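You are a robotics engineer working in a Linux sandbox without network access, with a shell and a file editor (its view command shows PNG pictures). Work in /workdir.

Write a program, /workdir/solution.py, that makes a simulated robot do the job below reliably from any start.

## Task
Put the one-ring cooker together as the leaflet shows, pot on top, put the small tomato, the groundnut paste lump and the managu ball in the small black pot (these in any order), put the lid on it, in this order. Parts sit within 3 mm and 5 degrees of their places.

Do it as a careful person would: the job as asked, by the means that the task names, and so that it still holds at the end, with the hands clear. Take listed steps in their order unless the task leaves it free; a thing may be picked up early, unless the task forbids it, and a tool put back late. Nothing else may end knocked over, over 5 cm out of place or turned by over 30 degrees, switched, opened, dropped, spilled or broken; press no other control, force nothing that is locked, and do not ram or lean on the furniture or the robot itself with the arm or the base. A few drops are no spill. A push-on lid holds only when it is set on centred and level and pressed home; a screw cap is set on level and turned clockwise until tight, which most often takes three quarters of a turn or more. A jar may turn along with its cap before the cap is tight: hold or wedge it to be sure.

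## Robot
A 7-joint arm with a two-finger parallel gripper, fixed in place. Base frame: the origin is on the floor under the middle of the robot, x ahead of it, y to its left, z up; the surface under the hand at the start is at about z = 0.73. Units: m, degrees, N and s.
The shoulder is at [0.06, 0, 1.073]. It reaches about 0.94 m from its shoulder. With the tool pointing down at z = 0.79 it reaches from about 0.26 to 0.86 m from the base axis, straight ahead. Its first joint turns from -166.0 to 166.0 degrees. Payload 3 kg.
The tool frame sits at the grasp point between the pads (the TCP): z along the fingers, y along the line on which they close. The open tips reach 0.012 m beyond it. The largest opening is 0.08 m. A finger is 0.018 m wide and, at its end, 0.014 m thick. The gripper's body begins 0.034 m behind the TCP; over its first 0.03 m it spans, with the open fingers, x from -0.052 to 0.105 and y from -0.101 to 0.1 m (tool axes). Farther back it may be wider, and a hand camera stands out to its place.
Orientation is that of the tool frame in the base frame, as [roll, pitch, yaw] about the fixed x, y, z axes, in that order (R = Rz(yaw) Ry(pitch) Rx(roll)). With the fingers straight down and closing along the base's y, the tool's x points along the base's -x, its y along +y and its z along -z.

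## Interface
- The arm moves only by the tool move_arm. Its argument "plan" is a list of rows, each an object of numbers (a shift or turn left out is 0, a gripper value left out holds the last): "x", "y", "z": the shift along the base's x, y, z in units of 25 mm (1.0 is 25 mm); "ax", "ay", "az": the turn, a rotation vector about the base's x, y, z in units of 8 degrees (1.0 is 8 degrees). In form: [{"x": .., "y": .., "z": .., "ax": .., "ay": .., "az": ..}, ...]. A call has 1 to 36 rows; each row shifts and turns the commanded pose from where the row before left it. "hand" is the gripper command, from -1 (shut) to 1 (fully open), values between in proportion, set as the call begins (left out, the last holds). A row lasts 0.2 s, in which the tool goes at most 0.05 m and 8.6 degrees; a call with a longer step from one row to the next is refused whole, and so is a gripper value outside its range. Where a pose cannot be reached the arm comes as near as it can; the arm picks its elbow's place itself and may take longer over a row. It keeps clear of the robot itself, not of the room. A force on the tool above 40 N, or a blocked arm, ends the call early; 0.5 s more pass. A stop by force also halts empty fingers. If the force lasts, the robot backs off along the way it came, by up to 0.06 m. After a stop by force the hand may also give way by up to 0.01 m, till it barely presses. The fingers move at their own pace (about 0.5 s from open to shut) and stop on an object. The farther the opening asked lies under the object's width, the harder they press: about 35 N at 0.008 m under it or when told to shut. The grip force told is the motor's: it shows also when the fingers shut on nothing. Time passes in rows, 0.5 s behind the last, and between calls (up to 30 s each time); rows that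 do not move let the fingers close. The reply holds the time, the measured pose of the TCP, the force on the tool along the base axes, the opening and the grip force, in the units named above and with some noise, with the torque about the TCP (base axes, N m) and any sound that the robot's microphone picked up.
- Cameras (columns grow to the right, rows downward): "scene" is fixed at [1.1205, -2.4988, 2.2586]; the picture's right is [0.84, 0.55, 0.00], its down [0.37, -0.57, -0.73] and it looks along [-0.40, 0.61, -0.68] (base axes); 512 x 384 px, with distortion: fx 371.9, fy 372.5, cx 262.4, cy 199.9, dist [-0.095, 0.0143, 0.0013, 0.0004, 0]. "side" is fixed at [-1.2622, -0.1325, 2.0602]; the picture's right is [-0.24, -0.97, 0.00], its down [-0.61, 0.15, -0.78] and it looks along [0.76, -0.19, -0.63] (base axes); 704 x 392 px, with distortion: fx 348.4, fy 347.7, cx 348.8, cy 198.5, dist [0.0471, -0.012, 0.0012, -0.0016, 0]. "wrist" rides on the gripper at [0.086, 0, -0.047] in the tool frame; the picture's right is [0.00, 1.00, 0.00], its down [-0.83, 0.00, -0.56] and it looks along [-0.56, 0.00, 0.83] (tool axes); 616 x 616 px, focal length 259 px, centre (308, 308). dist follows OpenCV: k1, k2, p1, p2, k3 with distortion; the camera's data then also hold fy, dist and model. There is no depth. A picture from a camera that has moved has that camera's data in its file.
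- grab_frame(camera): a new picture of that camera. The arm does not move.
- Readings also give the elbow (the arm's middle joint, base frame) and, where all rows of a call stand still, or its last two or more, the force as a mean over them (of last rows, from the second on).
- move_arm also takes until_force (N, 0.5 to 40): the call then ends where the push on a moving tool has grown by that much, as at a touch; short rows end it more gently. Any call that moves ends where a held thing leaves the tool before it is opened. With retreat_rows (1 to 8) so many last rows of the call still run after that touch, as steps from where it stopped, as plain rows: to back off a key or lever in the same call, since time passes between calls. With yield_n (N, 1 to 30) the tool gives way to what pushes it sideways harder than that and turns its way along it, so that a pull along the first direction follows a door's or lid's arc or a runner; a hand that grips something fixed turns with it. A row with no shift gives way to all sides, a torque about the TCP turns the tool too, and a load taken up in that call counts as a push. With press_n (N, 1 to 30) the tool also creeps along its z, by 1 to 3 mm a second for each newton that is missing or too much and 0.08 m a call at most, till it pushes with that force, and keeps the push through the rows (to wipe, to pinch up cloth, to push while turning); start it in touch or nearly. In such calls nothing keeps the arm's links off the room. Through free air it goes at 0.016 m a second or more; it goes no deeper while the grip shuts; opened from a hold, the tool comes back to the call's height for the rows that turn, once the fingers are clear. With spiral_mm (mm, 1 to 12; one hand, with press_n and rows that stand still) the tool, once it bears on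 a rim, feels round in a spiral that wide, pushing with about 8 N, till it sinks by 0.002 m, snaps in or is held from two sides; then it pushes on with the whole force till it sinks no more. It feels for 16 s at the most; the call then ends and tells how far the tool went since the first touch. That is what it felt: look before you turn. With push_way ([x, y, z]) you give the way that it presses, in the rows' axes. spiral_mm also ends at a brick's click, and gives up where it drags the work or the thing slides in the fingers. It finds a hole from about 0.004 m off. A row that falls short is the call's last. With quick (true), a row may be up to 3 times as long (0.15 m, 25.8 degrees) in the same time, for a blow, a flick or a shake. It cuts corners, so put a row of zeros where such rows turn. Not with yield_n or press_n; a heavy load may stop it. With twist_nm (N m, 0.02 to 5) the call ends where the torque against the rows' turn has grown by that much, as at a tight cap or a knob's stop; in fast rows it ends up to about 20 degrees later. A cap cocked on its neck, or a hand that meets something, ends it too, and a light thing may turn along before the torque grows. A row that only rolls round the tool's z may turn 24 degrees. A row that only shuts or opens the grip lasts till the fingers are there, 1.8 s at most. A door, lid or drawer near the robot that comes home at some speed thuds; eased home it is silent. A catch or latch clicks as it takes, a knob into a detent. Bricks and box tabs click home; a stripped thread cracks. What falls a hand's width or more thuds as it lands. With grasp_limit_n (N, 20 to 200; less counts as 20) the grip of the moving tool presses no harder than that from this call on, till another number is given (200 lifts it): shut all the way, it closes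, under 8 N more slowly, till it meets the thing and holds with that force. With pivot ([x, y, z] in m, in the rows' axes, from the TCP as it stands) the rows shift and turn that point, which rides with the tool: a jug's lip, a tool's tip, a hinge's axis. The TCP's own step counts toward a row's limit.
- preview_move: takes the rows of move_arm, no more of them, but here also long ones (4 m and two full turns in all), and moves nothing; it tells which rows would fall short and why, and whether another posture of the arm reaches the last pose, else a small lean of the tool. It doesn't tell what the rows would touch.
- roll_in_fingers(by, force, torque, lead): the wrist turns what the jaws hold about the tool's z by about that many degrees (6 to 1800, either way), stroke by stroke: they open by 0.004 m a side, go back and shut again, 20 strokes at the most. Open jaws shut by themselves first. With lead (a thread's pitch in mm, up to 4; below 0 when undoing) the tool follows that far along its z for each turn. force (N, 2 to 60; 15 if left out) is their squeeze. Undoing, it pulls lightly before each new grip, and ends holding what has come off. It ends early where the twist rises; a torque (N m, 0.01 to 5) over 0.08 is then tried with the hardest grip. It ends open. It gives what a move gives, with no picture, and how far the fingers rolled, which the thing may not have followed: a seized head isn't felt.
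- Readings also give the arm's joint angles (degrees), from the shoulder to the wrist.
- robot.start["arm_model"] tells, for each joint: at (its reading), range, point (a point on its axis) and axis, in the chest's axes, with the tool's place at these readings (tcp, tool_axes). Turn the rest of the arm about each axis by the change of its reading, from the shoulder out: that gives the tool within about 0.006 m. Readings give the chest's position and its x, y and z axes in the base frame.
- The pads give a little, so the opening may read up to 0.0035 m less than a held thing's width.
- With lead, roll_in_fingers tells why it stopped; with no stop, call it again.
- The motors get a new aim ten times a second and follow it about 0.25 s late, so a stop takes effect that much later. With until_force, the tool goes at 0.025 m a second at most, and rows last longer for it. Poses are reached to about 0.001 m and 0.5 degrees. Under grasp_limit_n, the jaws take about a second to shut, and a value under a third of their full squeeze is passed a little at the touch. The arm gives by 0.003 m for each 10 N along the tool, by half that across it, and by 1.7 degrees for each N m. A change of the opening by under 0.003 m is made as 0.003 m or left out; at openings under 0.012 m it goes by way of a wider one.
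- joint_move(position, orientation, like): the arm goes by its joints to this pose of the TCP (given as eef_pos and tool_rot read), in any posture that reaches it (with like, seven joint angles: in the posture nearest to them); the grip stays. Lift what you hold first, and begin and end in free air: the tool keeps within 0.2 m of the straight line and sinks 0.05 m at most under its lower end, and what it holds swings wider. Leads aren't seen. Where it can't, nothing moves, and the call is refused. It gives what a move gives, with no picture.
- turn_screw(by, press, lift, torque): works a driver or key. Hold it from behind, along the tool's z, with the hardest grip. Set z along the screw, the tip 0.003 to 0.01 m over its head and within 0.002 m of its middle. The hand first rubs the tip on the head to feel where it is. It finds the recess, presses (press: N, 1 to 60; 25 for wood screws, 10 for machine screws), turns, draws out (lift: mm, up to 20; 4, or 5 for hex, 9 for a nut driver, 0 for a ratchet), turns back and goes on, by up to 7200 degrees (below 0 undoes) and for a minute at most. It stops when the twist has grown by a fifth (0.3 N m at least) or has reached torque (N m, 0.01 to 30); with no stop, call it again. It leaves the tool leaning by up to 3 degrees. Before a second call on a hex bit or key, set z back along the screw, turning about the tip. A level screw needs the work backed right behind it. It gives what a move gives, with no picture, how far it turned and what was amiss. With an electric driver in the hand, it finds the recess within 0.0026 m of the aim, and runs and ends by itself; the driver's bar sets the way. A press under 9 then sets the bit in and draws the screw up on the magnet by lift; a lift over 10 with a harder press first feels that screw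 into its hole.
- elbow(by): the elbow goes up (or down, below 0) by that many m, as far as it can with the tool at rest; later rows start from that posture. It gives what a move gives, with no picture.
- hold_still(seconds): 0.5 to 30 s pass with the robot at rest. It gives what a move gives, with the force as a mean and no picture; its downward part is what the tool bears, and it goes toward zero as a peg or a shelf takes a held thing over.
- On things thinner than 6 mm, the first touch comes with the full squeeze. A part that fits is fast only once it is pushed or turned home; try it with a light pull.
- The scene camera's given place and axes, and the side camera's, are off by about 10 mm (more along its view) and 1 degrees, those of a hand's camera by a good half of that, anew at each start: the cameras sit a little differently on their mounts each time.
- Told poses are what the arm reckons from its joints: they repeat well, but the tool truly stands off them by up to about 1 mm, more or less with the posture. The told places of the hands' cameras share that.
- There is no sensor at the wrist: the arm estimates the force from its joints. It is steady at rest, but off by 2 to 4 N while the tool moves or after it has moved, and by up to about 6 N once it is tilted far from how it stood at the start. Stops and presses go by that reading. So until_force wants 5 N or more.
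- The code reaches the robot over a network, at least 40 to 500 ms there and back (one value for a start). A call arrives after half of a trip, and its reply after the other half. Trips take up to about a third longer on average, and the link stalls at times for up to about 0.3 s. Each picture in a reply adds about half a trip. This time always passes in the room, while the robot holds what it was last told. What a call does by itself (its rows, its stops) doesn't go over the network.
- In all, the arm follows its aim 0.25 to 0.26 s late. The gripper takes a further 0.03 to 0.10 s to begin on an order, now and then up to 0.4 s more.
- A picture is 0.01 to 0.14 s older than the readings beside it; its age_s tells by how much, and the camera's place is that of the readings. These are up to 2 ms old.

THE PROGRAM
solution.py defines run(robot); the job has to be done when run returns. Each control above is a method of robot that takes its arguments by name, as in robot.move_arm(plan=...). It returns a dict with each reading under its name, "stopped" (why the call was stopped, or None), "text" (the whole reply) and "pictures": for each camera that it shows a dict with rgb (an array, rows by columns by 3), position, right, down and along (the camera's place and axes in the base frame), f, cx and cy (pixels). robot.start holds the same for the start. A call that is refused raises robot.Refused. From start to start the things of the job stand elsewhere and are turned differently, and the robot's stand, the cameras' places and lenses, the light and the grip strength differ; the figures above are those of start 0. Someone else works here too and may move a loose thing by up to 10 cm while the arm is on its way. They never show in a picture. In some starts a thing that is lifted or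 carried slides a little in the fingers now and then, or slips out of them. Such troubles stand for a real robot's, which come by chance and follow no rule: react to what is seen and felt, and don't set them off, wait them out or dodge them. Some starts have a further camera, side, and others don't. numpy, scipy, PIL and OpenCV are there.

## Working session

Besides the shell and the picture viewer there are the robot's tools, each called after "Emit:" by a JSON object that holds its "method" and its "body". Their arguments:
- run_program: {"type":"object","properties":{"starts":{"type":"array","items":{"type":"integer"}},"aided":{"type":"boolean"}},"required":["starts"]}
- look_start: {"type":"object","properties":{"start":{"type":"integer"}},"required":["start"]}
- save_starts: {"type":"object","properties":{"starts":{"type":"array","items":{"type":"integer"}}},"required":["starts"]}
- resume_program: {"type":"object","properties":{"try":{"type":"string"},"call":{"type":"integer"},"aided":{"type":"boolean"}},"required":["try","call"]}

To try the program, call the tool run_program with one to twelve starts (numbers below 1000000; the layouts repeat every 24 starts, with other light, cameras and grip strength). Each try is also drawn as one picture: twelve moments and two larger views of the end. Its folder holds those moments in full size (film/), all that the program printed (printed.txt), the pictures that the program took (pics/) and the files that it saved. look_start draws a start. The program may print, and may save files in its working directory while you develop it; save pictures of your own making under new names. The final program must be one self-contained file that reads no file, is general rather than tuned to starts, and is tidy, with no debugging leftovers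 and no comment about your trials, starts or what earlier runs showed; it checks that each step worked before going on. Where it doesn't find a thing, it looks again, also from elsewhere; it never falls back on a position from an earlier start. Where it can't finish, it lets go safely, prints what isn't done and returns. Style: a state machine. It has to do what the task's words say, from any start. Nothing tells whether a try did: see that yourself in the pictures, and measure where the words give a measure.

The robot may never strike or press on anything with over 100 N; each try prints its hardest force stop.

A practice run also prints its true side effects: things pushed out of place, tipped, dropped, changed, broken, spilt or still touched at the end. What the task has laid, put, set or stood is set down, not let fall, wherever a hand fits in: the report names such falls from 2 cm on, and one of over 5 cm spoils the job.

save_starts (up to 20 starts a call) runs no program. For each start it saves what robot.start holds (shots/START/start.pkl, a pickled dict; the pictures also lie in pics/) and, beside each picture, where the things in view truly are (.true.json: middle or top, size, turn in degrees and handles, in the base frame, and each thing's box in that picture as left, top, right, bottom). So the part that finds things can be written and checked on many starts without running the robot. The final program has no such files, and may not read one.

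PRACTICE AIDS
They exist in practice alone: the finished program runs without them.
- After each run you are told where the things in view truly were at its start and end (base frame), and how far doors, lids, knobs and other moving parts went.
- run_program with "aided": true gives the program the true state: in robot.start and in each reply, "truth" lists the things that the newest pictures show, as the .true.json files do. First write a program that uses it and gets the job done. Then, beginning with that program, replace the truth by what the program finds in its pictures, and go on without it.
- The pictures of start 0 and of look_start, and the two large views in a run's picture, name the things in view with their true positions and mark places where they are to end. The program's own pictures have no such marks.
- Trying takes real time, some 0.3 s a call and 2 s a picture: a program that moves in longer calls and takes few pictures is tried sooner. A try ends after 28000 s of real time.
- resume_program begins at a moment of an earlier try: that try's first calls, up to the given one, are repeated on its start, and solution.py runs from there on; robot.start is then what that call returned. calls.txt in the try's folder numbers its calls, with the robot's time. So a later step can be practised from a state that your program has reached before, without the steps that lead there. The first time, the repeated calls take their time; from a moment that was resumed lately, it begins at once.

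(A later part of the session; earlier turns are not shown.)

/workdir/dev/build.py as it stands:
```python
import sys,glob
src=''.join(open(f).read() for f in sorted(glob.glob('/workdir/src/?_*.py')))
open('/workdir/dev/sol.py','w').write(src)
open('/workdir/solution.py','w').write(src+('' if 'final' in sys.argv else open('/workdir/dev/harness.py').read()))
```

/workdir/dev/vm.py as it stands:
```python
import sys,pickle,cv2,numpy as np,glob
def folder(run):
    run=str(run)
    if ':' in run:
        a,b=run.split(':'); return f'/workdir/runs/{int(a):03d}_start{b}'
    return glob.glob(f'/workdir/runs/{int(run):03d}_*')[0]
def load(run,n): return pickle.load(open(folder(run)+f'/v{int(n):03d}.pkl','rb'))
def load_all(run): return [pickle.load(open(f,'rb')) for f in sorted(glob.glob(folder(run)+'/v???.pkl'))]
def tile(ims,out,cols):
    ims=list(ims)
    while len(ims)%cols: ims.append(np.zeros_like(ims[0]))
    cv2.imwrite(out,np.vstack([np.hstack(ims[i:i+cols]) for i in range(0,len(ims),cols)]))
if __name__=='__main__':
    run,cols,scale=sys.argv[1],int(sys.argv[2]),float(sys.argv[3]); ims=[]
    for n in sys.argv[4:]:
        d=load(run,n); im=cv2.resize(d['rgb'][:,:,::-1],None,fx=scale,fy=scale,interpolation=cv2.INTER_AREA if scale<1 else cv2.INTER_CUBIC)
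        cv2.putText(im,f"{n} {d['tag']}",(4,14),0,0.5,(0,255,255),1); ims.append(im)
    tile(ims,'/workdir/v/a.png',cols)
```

```bash
cd /workdir; cat -n src/f_job.py | sed -n 290,545p; cat dev/p_flip.py; cat dev/harness.py; cat dev/resume.py
```

```text
   290	        """Pictures of a point from so many different sides."""
   291	        terrain, views, spins = self.terrain(None if self.grip is None else self.kind), [], []
   292	        options = [(spin, looking_at(point, distance + farther, spin, pitch), 30 * farther + 0.02 * abs(pitch - pitches[0]))
   293	                   for spin, pitch, farther in product(azimuth(point) + np.arange(-90, 181, 15), pitches, (0, 0.05, 0.1))]
   294	        options = [(spin, pose, cost + terrain.cost(pose.raised(-0.02), 0.08)) for spin, pose, cost in options
   295	                   if stretch(pose) < FULL_STRETCH and terrain.shortfall(pose(self.load()))[-1] < 0]
   296	        for _ in range(count):
   297	            now = course(self.arm.tool)[3]
   298	            rated = [(cost + 0.005 * abs(spin - now), spin, pose) for spin, pose, cost in options
   299	                     if cost < np.inf and all(abs(spin - other) > 70 for other in spins)]
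   300	            if rated:
   301	                _, spin, pose = min(rated, key=lambda option: option[0])
   302	                spins.append(spin)
   303	                if self.travel(pose):
   304	                    views.append(self.look())
   305	        return views or [self.look()]
   306	
   307	    def rests(self, kind, anywhere):
   308	        """What the thing may lie on: (height, colours round it, the thing that bounds the place)."""
   309	        rests = [(TABLE + BOARD, ('white', 'table'), None)] if kind in FOODS else []
   310	        if kind not in FOODS or anywhere:
   311	            rests.append((TABLE, BARE, None))
   312	        if anywhere:
   313	            rests.append((TABLE + DECK, ('brown', 'red', 'black', 'table'), COOKER))
   314	            if kind in FOODS and POT in self.poses:
   315	                rests.append((self.poses[POT].p[2] + POT_FLOOR, tuple(set(PAINTS) - {kind.marks[0][0]}), POT))
   316	            if kind in SEATS and all(parent in self.poses for parent in SEATS[kind].parents):
   317	                rests.append((seat(kind, self.poses, 0).p[2], ('brown', 'red', 'black', 'table'), COOKER))
   318	        return rests
   319	
   320	    def sightings(self, views, kind, near, within, anywhere):
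   321	        """Where the thing shows within a distance of a point: [(share of its outline, pose)], the likeliest first."""
   322	        found = []
   323	        for height, ground, holder in self.rests(kind, anywhere) if views else []:
   324	            for likeness, pose in spot(views, kind, near, within, height, ground):
   325	                if likeness < (0.2 if holder is POT else 0.3 if kind in FOODS else 0.1):
   326	                    continue
   327	                if holder and gap(pose.p, self.poses[holder].p) > holder.radius:
   328	                    continue
   329	                for leeway, trust in [(resting(kind), 1)] + [(askew(kind), 0.8)] * (anywhere and len(views) > 1):
   330	                    poses = fit(views, self.poses | {kind: pose}, {kind: leeway}, 0.006)
   331	                    share = agreement(views, kind, poses)[0]
   332	                    if kind in (CROWN, CAP) and has_bore(views, kind, poses[kind]):
   333	                        continue
   334	                    if share > enough(kind) or holder is POT:  # in the black pot the colour alone tells
   335	                        found.append((share * trust * np.sqrt(likeness), share, poses[kind]))
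   336	        return [option[1:] for option in sorted(found, key=lambda option: -option[0])]
   337	
   338	    def locate(self, views, kind, near, within, anywhere=True, better_than=0):
   339	        """Finds the thing within a distance of a point. True if it was found."""
   340	        for share, pose in self.sightings(views, kind, near, within, anywhere):
   341	            if share > better_than:
   342	                self.shift(kind, pose)
   343	                if self.clutter:
   344	                    self.clutter.forget({kind: self.poses[kind]})
   345	                return True
   346	        return False
   347	
   348	    def shift(self, kind, pose):
   349	        """Notes a thing's new pose; what stands on the cooker goes with it."""
   350	        if kind is COOKER:
   351	            pose = level(pose.p, self.poses[COOKER].yaw + wrap(pose.yaw - self.poses[COOKER].yaw, 90))
   352	            for part in self.done:
   353	                self.poses[part] = pose @ self.poses[COOKER].inverse() @ self.poses[part]
   354	        self.poses[kind] = pose
   355	
   356	    def track(self, views, kind):
   357	        """Measures a thing that should be about where it was, or else looks close by. True if it was seen."""
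   358	        guesses = [(self.poses[kind], resting(kind), 0.006, 0), (self.poses[kind], askew(kind), 0.006, 0.08)]
   359	        share, pose = best_fit(views, self.poses, kind, guesses[:len(views)])
   360	        share *= paint_share(views, kind, pose) > 0.2
   361	        if share < 0.75 and self.locate(views, kind, self.poses[kind].p, 0.13, len(views) > 1, better_than=share + 0.1):
   362	            return True
   363	        if share > enough(kind):
   364	            self.shift(kind, pose)
   365	        return share > enough(kind)
   366	
   367	    def measure(self, views, kinds):
   368	        """Makes the poses of things that stand still more exact, as far as they show."""
   369	        for kind in kinds:
   370	            leeway = Leeway((0.001, 0.001, 1e-5), (1e-3, 1e-3, 1) if kind.period else NO_TURN)
   371	            poses = fit(views, self.poses, {kind: leeway}, 0.003)
   372	            share, tried = agreement(views, kind, poses)
   373	            if share > enough(kind) and tried > 30:
   374	                old, new = self.poses[kind], poses[kind]
   375	                trust = 0.25 if kind is COOKER and self.done else 1  # only its ring is sharp, and that gets covered
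   376	                self.shift(kind, level(old.p + trust * (new.p - old.p), old.yaw + trust * wrap(new.yaw - old.yaw)))
   377	
   378	    def seated(self, kind, tolerance):
   379	        pose = self.poses[kind]
   380	        place = seat(kind, self.poses, pose.yaw)
   381	        twist = abs(wrap(pose.yaw - place.yaw)) if kind.period else 0
   382	        return gap(pose.p, place.p) < tolerance and abs(pose.p[2] - place.p[2]) < 0.0025 and max(pose.tilt, twist) < 3.5
   383	
   384	    def still_held(self, view):
   385	        """Whether the thing is in the hand; if so, its pose there is measured."""
   386	        kind = self.kind
   387	        if kind not in FOODS and self.arm.opening < 0.5 * HELD_WIDTH[kind]:
   388	            return False
   389	        give = {POT: (2, 0.5, 4), **dict.fromkeys(FOODS, NO_TURN)}.get(kind, (0.3, 0.5, 1))
   390	        steady = Leeway((0.0012, 0.0008, 0.001), give, view.tool)
   391	        slid = Leeway((0.004, 0.001, 0.005), NO_TURN if kind in FOODS else (give[0], 6, 5), view.tool)
   392	        guesses = [(view.tool @ level(np.zeros(3), twist) @ self.grip, *trial)
   393	                   for twist in ((0, -4, 4) if kind is POT else (0,))
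   394	                   for trial in ((steady, 0.002, 0), (slid, 0.006 + 0.08 * kind.radius, 0.12))]
   395	        share, pose = best_fit([view], self.poses, kind, guesses)
   396	        if kind in FOODS and share < 0.5 and self.arm.steady_squeeze() < 0.3:
   397	            return False
   398	        if share > enough(kind) - 0.15:
   399	            self.poses[kind] = by_its_teeth(view, pose) if kind is CROWN else pose
   400	            self.grip = view.tool.inverse() @ self.poses[kind]
   401	        return True
   402	
   403	    # -------------------------------------------------------------- planning and moving
   404	
   405	    def terrain(self, without=None):
   406	        return Terrain(self.clutter, {kind: pose for kind, pose in self.poses.items() if kind is not without})
   407	
   408	    def shunned(self, tool):
   409	        """A cost for poses like those that the arm did not get to."""
   410	        return 4 * sum(gap(tool.p, other.p) < 0.03 and tool.angle_to(other) < 20 for other in self.failed)
   411	
   412	    def best_landing(self, hand, terrain, start):
   413	        spin = course(start)[3]
   414	        rated = [(cost + self.shunned(tool) + 0.004 * abs(course(tool)[3] - spin), tool)
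   415	                 for cost, tool in landings(self.kind, hand, self.poses, terrain) if cost < np.inf]
   416	        return min(rated, key=lambda option: option[0], default=(np.inf, None))
   417	
   418	    def rated_ways(self, ways, pose, terrain):
   419	        """The ways to bring the hand to a thing with their costs, the best first."""
   420	        tools = [pose @ way.hand for way in ways]
   421	        costs = [way.cost + terrain.cost(tool, way.opening) + self.shunned(tool) for way, tool in zip(ways, tools)]
   422	        return sorted(zip(costs, ways), key=lambda option: option[0])
   423	
   424	    def plan(self):
   425	        """The way to hold the thing that leaves most room, both where it lies and where it is to go."""
   426	        terrain, pose = self.terrain(self.kind), self.poses[self.kind]
   427	        rated = self.rated_ways(self.ways[self.kind], pose, terrain)
   428	        if rated[0][0] > TIGHT and self.kind in (CROWN, CAP, LID) and pose.p[2] < TABLE + 0.005:
   429	            way = self.plan_drag(rated[0][0], terrain)
   430	            if way is not None:
   431	                return way
   432	        lowest, best = np.inf, None
   433	        for cost, way in rated[:1 if self.kind in FOODS else 120]:
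   434	            if cost >= lowest:
   435	                break
   436	            cost += self.best_landing(way.grip.inverse(), terrain, pose @ way.hand)[0]
   437	            if cost < lowest:
   438	                lowest, best = cost, way
   439	        return best
   440	
   441	    def plan_drag(self, present, terrain):
   442	        """A way to draw the thing over free table to where a grasp costs less than at present, or None."""
   443	        kind, pose, middle = self.kind, self.poses[self.kind], self.workplace()
   444	        goals, shares = [], np.linspace(0.2, 1, 5)
   445	        for length, heading in product((0.03, 0.06, 0.09), range(0, 360, 30)):
   446	            drag = length * unit(heading)
   447	            free = all(terrain.shortfall(pose(kind.points) + share * drag)[0] < 0 for share in shares)
   448	            if free and gap(pose.p + drag, middle) < gap(pose.p, middle) + 0.02:
   449	                goals.append((self.rated_ways(self.ways[kind][1::6], pose.moved(drag), terrain)[0][0] + 15 * length, drag))
   450	        ways = self.rated_ways([*presses(kind)], pose, terrain)[:40]
   451	        options = [(after + max(cost, *(terrain.cost((pose @ way.hand).moved(share * drag), 0) for share in shares)), way, drag)
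   452	                   for after, drag in sorted(goals, key=lambda goal: goal[0])[:5] for cost, way in ways]
   453	        cost, way, drag = min(options, key=lambda option: option[0], default=(np.inf, None, None))
   454	        return Grasp(way.hand, 0, cost, drag=drag) if cost < present else None
   455	
   456	    def has_room(self, target):
   457	        """Whether the arm, with its elbow as it stands, will keep clear of things at a pose."""
   458	        points = arm_points(target, [swivel(self.arm.tool, self.arm.elbow)])
   459	        return self.terrain(self.kind).shortfall(points)[0] < 0.004
   460	
   461	    def load(self):
   462	        """Points under the fingers and what they hold, in the tool frame."""
   463	        held = [] if self.grip is None else [self.grip(underside(self.kind))]
   464	        return np.vstack([finger_points(0.03), finger_points(0.08), *held])
   465	
   466	    def travel(self, target, pace=0.04, **options):
   467	        """Goes to a pose: up, across over everything on the way, and down."""
   468	        start, load = self.arm.tool, self.load()
   469	        if gap(start.p, target.p) < 0.006 and start.angle_to(target) < 7:
   470	            return self.arm.go(target, pace=min(pace, 0.02), **options)
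   471	        terrain = self.terrain(None if self.grip is None else self.kind)
   472	        height = max(pose.p[2] + terrain.shortfall(np.vstack([arm_points(pose, (-40, -20, 0, 20, 40)), pose(load)]))[-1]
   473	                     for pose in between(start, target, np.linspace(0, 1, 40)))
   474	        stops = [pose.raised(max(0, height - pose.p[2])) for pose in (start, target)]
   475	        if not self.arm.go(*stops, pace=pace, **options):
   476	            return False
   477	        self.arm.raise_elbow()
   478	        return height <= target.p[2] or self.arm.go(target, pace=pace)
   479	
   480	    def touch_down(self, hand, slack):
   481	        """Lowers the hand till it bears on something. True if that is at most `slack` above the pose."""
   482	        above = hand.raised(0.012)
   483	        if not (self.arm.go(above, pace=0.005, until_force=12) and self.arm.settle(above)):
   484	            return False
   485	        self.arm.go(self.arm.tool.raised(-0.02), pace=0.001, until_force=5)
   486	        return self.arm.stopped and self.arm.tool.p[2] - hand.p[2] < slack
   487	
   488	    def take_firmly(self, hand):
   489	        if not (self.arm.go(hand.raised(0.033), hand, pace=0.004, until_force=8) and self.arm.settle(hand)):
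   490	            return False
   491	        self.arm.set_opening(0)
   492	        return abs(self.arm.opening - HELD_WIDTH[self.kind]) < 0.003
   493	
   494	    def take_gently(self, hand):
   495	        """Slides the fingers down over a food, a little narrower each time, until they lift it.
   496	
   497	        Jaws that close on a thing press too hard for these, so they are only set while they are above it.
   498	        """
   499	        width, squeeze = FOOD_HOLD[self.kind]
   500	        if not (self.arm.go(hand.raised(0.033), hand, pace=0.004, until_force=8) and self.arm.settle(hand)):
   501	            return False
   502	        self.arm.set_opening(width + JAW_STEP)
   503	        for _ in range(10):
   504	            self.arm.set_opening(width + 6 * JAW_STEP)
   505	            self.arm.go(hand.raised(0.018), pace=0.01)
   506	            self.arm.set_opening(width - JAW_STEP)
   507	            width = self.arm.opening
   508	            self.arm.go(hand, pace=0.0015, until_force=12)
   509	            if self.arm.tool.p[2] > hand.p[2] + 0.004:
   510	                return False
   511	            if self.arm.squeeze > squeeze / 2:
   512	                self.arm.go(hand.raised(0.008), pace=0.002)
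   513	                if self.arm.steady_squeeze() > squeeze:
   514	                    return True
   515	                self.arm.go(hand, pace=0.002, until_force=8)
   516	        return False
   517	
   518	    def lower_part(self):
   519	        """True if the part has come to bear at the height of its seat."""
   520	        slack = 0.003 if self.visits[State.SET_DOWN, self.kind] < 3 else 0.008
   521	        return self.touch_down(self.goal, slack) and self.arm.opening > 0.5 * HELD_WIDTH[self.kind]
   522	
   523	    def lower_food(self):
   524	        """True if the hand has gone about as deep into the pot as it can."""
   525	        if self.arm.go(self.goal.raised(0.012), pace=0.004, until_force=7):
   526	            self.arm.go(self.goal.raised(-0.0025), pace=0.0015, until_force=5)
   527	        return self.arm.tool.p[2] - self.goal.p[2] < 0.012
   528	
   529	
   530	def enough(kind):
   531	    """The share of a thing's outline that has to be seen for it to count as found."""
   532	    return 0.6 if kind in (CROWN, CAP, LID) else 0.45
   533	
   534	
   535	def underside(kind):
   536	    return np.vstack([kind.points, lattice((-1, 1), (-1, 1), 0, 0.25) * kind.radius * 0.7])
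   537	
   538	
   539	def run(robot):
   540	    Job(robot).run()
def probe(j,say):
    a=j.arm; j.poses[CAP]=level([0.7784,0.3221,0.73]); c=np.array([0.7784,0.3221,0.734])
    w=[*pinches(c,0.7315,0.072,[170],[50])][0]
    j.travel(w.hand.raised(0.04),hand=grip_command(0.072))
    say(a.go(w.hand,pace=0.003,until_force=8),a.settle(w.hand))
    a.follow([a.tool],hand=-1.0,grasp_limit_n=20); a.follow([a.tool]*2)
    say(a.opening,a.squeeze); grip=a.tool.inverse()(c)
    a.go(a.tool.raised(0.02),pace=0.005); a.go(a.tool.raised(0.1)); say(tru(j,CAP))
    te=j.terrain(CAP); opts=[]
    for sp in range(0,360,10):
        for d in ((0,0),(-0.03,0),(-0.06,0),(-0.06,-0.03)):
            h=hand_pose((0,0,0),sp,-31); h=h.moved(np.r_[c[:2]+d,0.73+0.0285]-h(grip)); opts.append((te.cost(h.raised(0.012),0.07),sp,d,h))
    cost,sp,d,h=min(opts,key=lambda o:o[0]); say(cost,sp,d,h.p,h(HAND_BODY)[:,2].min())
    a.go(h.raised(0.1)); say(tru(j,CAP)); a.go(h.raised(0.012))
    a.go(h.raised(-0.004),pace=0.001,until_force=5); say(a.stopped,a.tool.p,tru(j,CAP))
    back=-across(a.tool.R[:,0],UP); press={'press_n':8,'push_way':[0,0,-1]}
    a.follow([a.tool]*2,**press)
    for i in range(3):
        a.go(a.tool.moved(-0.005*back),pace=0.002,**press); say(a.tool.p,a.opening,tru(j,CAP))
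    a.set_opening(0.072); a.go(a.tool.raised(0.08),pace=0.01); say(tru(j,CAP))


# ================================================================== development harness
import sys, pickle, time, traceback
_NAMES={'one-ring cooker':COOKER,'burner crown':CROWN,'little burner cap':CAP,'square pan support':SUPPORT,'small black pot':POT,'steel pot lid':LID,'small tomato':TOMATO,'groundnut paste lump':PASTE,'managu ball':MANAGU}
class _Spy:
    def __init__(s,robot):
        s.r=robot; s.start=robot.start; s.Refused=robot.Refused; s.n=0; s.rec=[]; s.truth={}; s.keep(robot.start,'start',{})
    def keep(s,r,name,kw):
        d={k:v for k,v in r.items() if k not in('pictures','arm_model')}
        d['pictures']={c:{k:v for k,v in p.items() if k!='rgb'} for c,p in (r.get('pictures') or {}).items()}
        s.rec.append((name,d))
        s.fresh=set()
        for t in (r.get('truth') or []) if d['pictures'] else []:
            if t['name'] in _NAMES and 'centre' in t: s.truth[_NAMES[t['name']]]=t; s.fresh.add(_NAMES[t['name']])
    def __getattr__(s,name):
        def call(**kw):
            r=getattr(s.r,name)(**kw); s.n+=1; s.keep(r,name,kw)
            if name=='grab_frame': print(f'  #{s.n} PIC')
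            else:
                t=Pose(np.array(r['eef_pos']),Rotation.from_euler('xyz',r['tool_rot'],degrees=True).as_matrix()); c=course(t)
                print(f"  #{s.n} {r['time_s']}s n{len(kw.get('plan',[]))}",{k:round(v,3) for k,v in kw.items() if k!='plan' and np.isscalar(v)} or '',r['eef_pos'],f"s{c[3]-c[0]:.0f} p{c[4]:.1f} r{c[5]:.1f} w{r['opening']} g{r['finger_force']} F{r['force']}",('STOP '+r['stopped'][:70]) if r['stopped'] else '', ' '.join('STOP '+l for l in r['text'].split('\n') if 'leant' in l or 'sound' in l or 'thud' in l), f"el{swivel(t,np.array(r['elbow'])):.0f}" if name=='elbow' or abs(swivel(t,np.array(r['elbow'])))>25 else '', r.get('sound') or r.get('sounds') or '')
            return r
        return call
def _p(p): return f"{np.round(p.p,4).tolist()} y{p.yaw:.1f} t{p.tilt:.1f}"
def _err(job,k):
    t=job.arm.robot.truth.get(k)
    if t is None or k not in job.poses or k not in job.arm.robot.fresh: return ''
    p=job.poses[k]; c=p([-0.002 if k is COOKER else 0,0,k.height/2 if k is not COOKER else 0.039])
    return f"err{np.round((c-t['centre'])*1000,1).tolist()} dy{wrap(p.yaw-t['yaw'],k.period or 15):.1f} tt{t['tilt']}"
def _ag(v,k,j): return '%.2f/%d'%agreement(v,k,j.poses)+' c%.2f'%paint_share(v,k,j.poses[k])
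def _wrap(name,after):
    f=getattr(Job,name)
    def g(self,*a,**kw):
        t=time.process_time(); r=f(self,*a,**kw); after(self,a,r,time.process_time()-t); return r
    setattr(Job,name,g)
def _state(name):
    def after(j,a,r,t):
        print(f"== {name} {j.kind.name if j.kind else ''} -> {r.name} cpu{t:.1f}")
        if name=='survey':
            pickle.dump((j.lens.mount.p,j.lens.mount.R,j.lens.table,j.arm.bias,{k.name:(p.p,p.R) for k,p in j.poses.items()},np.packbits(j.clutter.filled),j.clutter.seen,j.workplace()),open('survey.pkl','wb'))
            print('bias',np.round(j.arm.bias*1000,2),np.round((j.arm.mount.p-CAMERA)*1000,2))
            print('mount',np.round(j.lens.mount.p*1000,2),np.round(Rotation.from_matrix(j.lens.mount.R).as_rotvec(degrees=True),2))
            j.arm.robot.fresh=set(j.arm.robot.truth)
            for k,p in j.poses.items(): print('   ',k.name,_p(p),_err(j,k))
    _wrap(name,after)
for _s in State:
    if _s is not State.END: _state(_s.name.lower())
_wrap('track',lambda j,a,r,t:print('   track',a[1].name,r,_p(j.poses[a[1]]),_ag(a[0],a[1],j),_err(j,a[1])))
_wrap('locate',lambda j,a,r,t:print('   locate',a[1].name,r,*((_p(j.poses[a[1]]),_ag(a[0],a[1],j),_err(j,a[1])) if r else ())))
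_wrap('measure',lambda j,a,r,t:[print('   measure',k.name,_p(j.poses[k]),_ag(a[0],k,j),_err(j,k)) for k in a[1]])
_wrap('still_held',lambda j,a,r,t:print('   held',r,_p(j.poses[j.kind]),'slid',np.round((j.grip.p-j.way.grip.p)*1000,1),_ag([a[0]],j.kind,j),_err(j,j.kind)))
_wrap('seated',lambda j,a,r,t:print('   seated',a[0].name,r,np.round((j.poses[a[0]].p-seat(a[0],j.poses,0).p)*1000,1),_p(j.poses[a[0]])))
_wrap('plan',lambda j,a,r,t:print('   plan',r and (np.round(course(j.poses[j.kind]@r.hand),3).tolist(),round(float(j.terrain(j.kind).cost(j.poses[j.kind]@r.hand,r.opening)),2),r.drag),f'cpu{t:.1f}'))
def run(robot):
    out=sys.stdout; sys.stdout=open('log.txt','w',buffering=1); spy=_Spy(robot); job=Job(spy)
    try: job.run()
    except Exception: traceback.print_exc(file=sys.stdout); print('CRASH',file=out)
    pickle.dump(spy.rec,open('rec.pkl','wb')); sys.stdout=out
    print('done',len(job.done),'calls',spy.n,{f'{s.name}:{k.name if k else ""}':n for (s,k),n in job.visits.items() if n>1 and s in VISITS or s in(State.SEARCH,State.RECOVER,State.NUDGE)})
"""resume.py RUN ndone probe.py : solution.py = src + harness + embedded survey + probe"""
import sys,zlib,base64,subprocess
from vm import folder
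subprocess.run(['python3','/workdir/dev/build.py'])
blob=base64.b64encode(zlib.compress(open(folder(sys.argv[1])+'/survey.pkl','rb').read())).decode()
open('/workdir/solution.py','a').write(open('/workdir/dev/shim.py').read()+f'''
import zlib,base64
def resumed(robot):
    spy=_Spy(_Shim(robot)); j=Job(spy); K={{k.name:k for k in _NAMES.values()}}
    raw=zlib.decompress(base64.b64decode({blob!r})); open('survey.pkl','wb').write(raw)
    mp,mR,table,bias,P,bits,seen,centre=pickle.loads(raw)
    j.lens.mount=Pose(mp,mR); j.lens.table=table; j.lens.calibrated=True
    j.poses={{K[k]:Pose(*v) for k,v in P.items()}}; j.clutter=Clutter(centre)
    j.clutter.filled=np.unpackbits(bits)[:j.clutter.filled.size].reshape(j.clutter.filled.shape)>0; j.clutter.seen=seen
    for k in JOB[:{sys.argv[2]}]:
        if k not in FOODS: j.poses[k]=seat(k,j.poses,0)
        j.done.append(k)
    j.kind=JOB[{sys.argv[2]}]
    return j
def run(robot):
    out=sys.stdout; sys.stdout=open('log.txt','w',buffering=1); j=resumed(robot)
    def say(*a): print(*a,file=out); print('>>',*a)
    try: probe(j,say)
    except Exception: traceback.print_exc(file=out)
    pickle.dump(j.arm.robot.rec,open('rec.pkl','wb')); sys.stdout=out
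def tru(j,k):
    j.arm.picture(j.lens); t=j.arm.robot.truth.get(k)
    return (t['centre'],t['tilt']) if k in j.arm.robot.fresh else None
'''+open(sys.argv[3]).read())
```

```bash
cd /workdir; cp -r src src_v7; python3 dev/build.py; cat dev/lib.py | head -80; cat dev/lg.sh
```

```text
import sys,glob,json,types,time
sys.path.insert(0,'/workdir/dev')
from vm import *
def source(): return ''.join(open(f).read() for f in sorted(glob.glob('/workdir/src/?_*.py')))
open('/workdir/dev/sol.py','w').write(source())
from sol import *
NAMES={'one-ring cooker':COOKER,'burner crown':CROWN,'little burner cap':CAP,'square pan support':SUPPORT,'small black pot':POT,'steel pot lid':LID,'small tomato':TOMATO,'groundnut paste lump':PASTE,'managu ball':MANAGU}
def tool_of(r): return Pose(np.array(r['eef_pos']),Rotation.from_euler('xyz',r['tool_rot'],degrees=True).as_matrix())
def view_of(d,mount): 
    v=View(d,tool_of(d['reading']),d['reading']['opening'],mount); v.tag=d.get('tag'); return v
def true_poses(T):
    o={}
    for t in (T.values() if isinstance(T,dict) else T):
        k=NAMES.get(t['name'])
        if k and 'centre' in t:
            p=np.array([*t['centre'][:2],t['foot_top_z'][0]]); yaw=t['yaw']
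            if k is COOKER: yaw+=90; p+=0.002*unit(yaw)
            o[k]=level(p,yaw)
    return o
STARTS=[48,49,51,53,57,58,61,62,65,66,67,71]
def survey(s,mount=None):
    mount=mount or Lens()
    return [view_of(d,mount) for d in load_all(f'10:{s}')],true_poses(json.load(open(folder(f'10:{s}')+'/truth.json'))),mount
def show(ims,cols,out='/workdir/v/a.png'): tile([np.uint8(np.clip(i,0,255))[:,:,::-1] for i in ims],out,cols)

def draw(v,poses,reach=0.001,zoom=1,kinds=None):
    im=cv2.resize(255*(v.rgb/255)**0.8,None,fx=zoom,fy=zoom,interpolation=cv2.INTER_CUBIC)
    e=cv2.Canny(np.uint8(cv2.resize(v.clear,None,fx=zoom,fy=zoom)*255),50,100)>0; im[e]=(255,255,0)
    for k in kinds or poses:
        P,n,o,sc=trace(v,k,poses,reach); px=(v.project(P)+0.5)*zoom
        for p,oo,s in zip(px,o,sc):
            x,y=int(p[0]),int(p[1]); im[y:y+2,x:x+2]=(0,255,0) if abs(oo)<2*np.hypot(0.4,k.roughness*s) else (255,0,255)
    return im
def mstr(m): return f"{np.round(m.p*1000,2)} {np.round(Rotation.from_matrix(m.R).as_rotvec(degrees=True),3)}"
KINDS={k.name:k for k in NAMES.values()}
def calibrated(s):
    V,T,L=survey(s); m,P=pickle.load(open('/workdir/dev/cal10.pkl','rb'))[s]
    L.mount=m; L.calibrated=True
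    for v in V: v.mask_hand()
    return V,{KINDS[k]:p for k,p in P.items()},T,L
COL={'table':(0,120,0),'steel':(120,160,255),'black':(40,40,40),'brown':(140,70,0),'white':(255,255,255),'red':(255,0,0),'leaf':(0,255,0),'tan':(255,200,0)}
def classes(v):
    im=sum(v.paints[k][...,None]*np.array(c) for k,c in COL.items()); return im+(1-sum(v.paints.values()))[...,None]*np.array([160,0,160])

class Run:
    """Replay of a saved try."""
    def __init__(s,name):
        s.dir=folder(name); s.rec=pickle.load(open(s.dir+'/rec.pkl','rb'))
        mp,mR,table,s.bias,P,s.bits,s.seen,s.centre=pickle.load(open(s.dir+'/survey.pkl','rb'))
        s.lens=Lens(); s.lens.mount=Pose(mp,mR); s.lens.table=table; s.lens.calibrated=True
        s.poses={KINDS[k]:Pose(*v) for k,v in P.items()}
        d=s.rec[0][1]; s.mount=Pose(CAMERA,tool_of(d).R.T@camera_pose(d['pictures']['wrist']).R)
        s.pics=[i for i,(n,d) in enumerate(s.rec) if n=='grab_frame']
    def reading(s,n): return next(d for _,d in s.rec[n::-1] if 'eef_pos' in d)
    def view(s,n):
        p=dict(s.rec[n][1]['pictures']['wrist']); p['rgb']=cv2.imread(sorted(glob.glob(s.dir+'/pics/*_wrist.png'))[1+s.pics.index(n)])[:,:,::-1]
        return View(p,camera_pose(p)@s.mount.inverse(),s.reading(n)['opening'],s.lens)
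    def truth(s,n): return {NAMES[t['name']]:t for t in s.rec[n][1].get('truth') or [] if t['name'] in NAMES and 'centre' in t}
    def true(s,n):
        o={}
        for k,t in s.truth(n).items():
            o[k]=level(np.array(t['centre'])-[0,0,k.height/2],t['yaw'])
        o.update({k:p for k,p in true_poses(s.rec[n][1]['truth']).items() if k is COOKER})
        return o
    def job(s):
        class Fake: Refused=RuntimeError; start=s.rec[0][1]
        j=Job(Fake()); j.lens=s.lens; j.poses=dict(s.poses); j.clutter=Clutter(s.centre)
        j.clutter.filled=np.unpackbits(s.bits)[:j.clutter.filled.size].reshape(j.clutter.filled.shape)>0; j.clutter.seen=s.seen
        return j
def crop(v,poses,k,zoom=3,half=100,reach=0.001,kinds=None,plain=False):
    im=draw(v,poses,reach,zoom,kinds or [k]) if not plain else cv2.resize(255*(v.rgb/255)**0.8,None,fx=zoom,fy=zoom,interpolation=cv2.INTER_CUBIC)
    c=np.clip(v.project(poses[k]([0,0,k.height/2])),half,616-half).astype(int)
    return im[(c[1]-half)*zoom:(c[1]+half)*zoom,(c[0]-half)*zoom:(c[0]+half)*zoom]
#!/bin/bash
# lg.sh run:start from-pattern to-pattern [all]
d=$(printf "/workdir/runs/%03d_start%s" ${1%%:*} ${1##*:})
sed -n "/$2/,/$3/p" $d/log.txt | grep -v PIC | sed -e "s/STOP stopped in /STOP /; s/the force on the tool changed by as much as was.*/touch/; s/np.float64//; s/{'until_force': \(.\)}/uf\1/; s/{'hand': \([-0-9.]*\)}/h\1/" | if [ -n "$4" ]; then cat; else grep -v '^  #.*\]  $'; fi | cut -c1-165
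```

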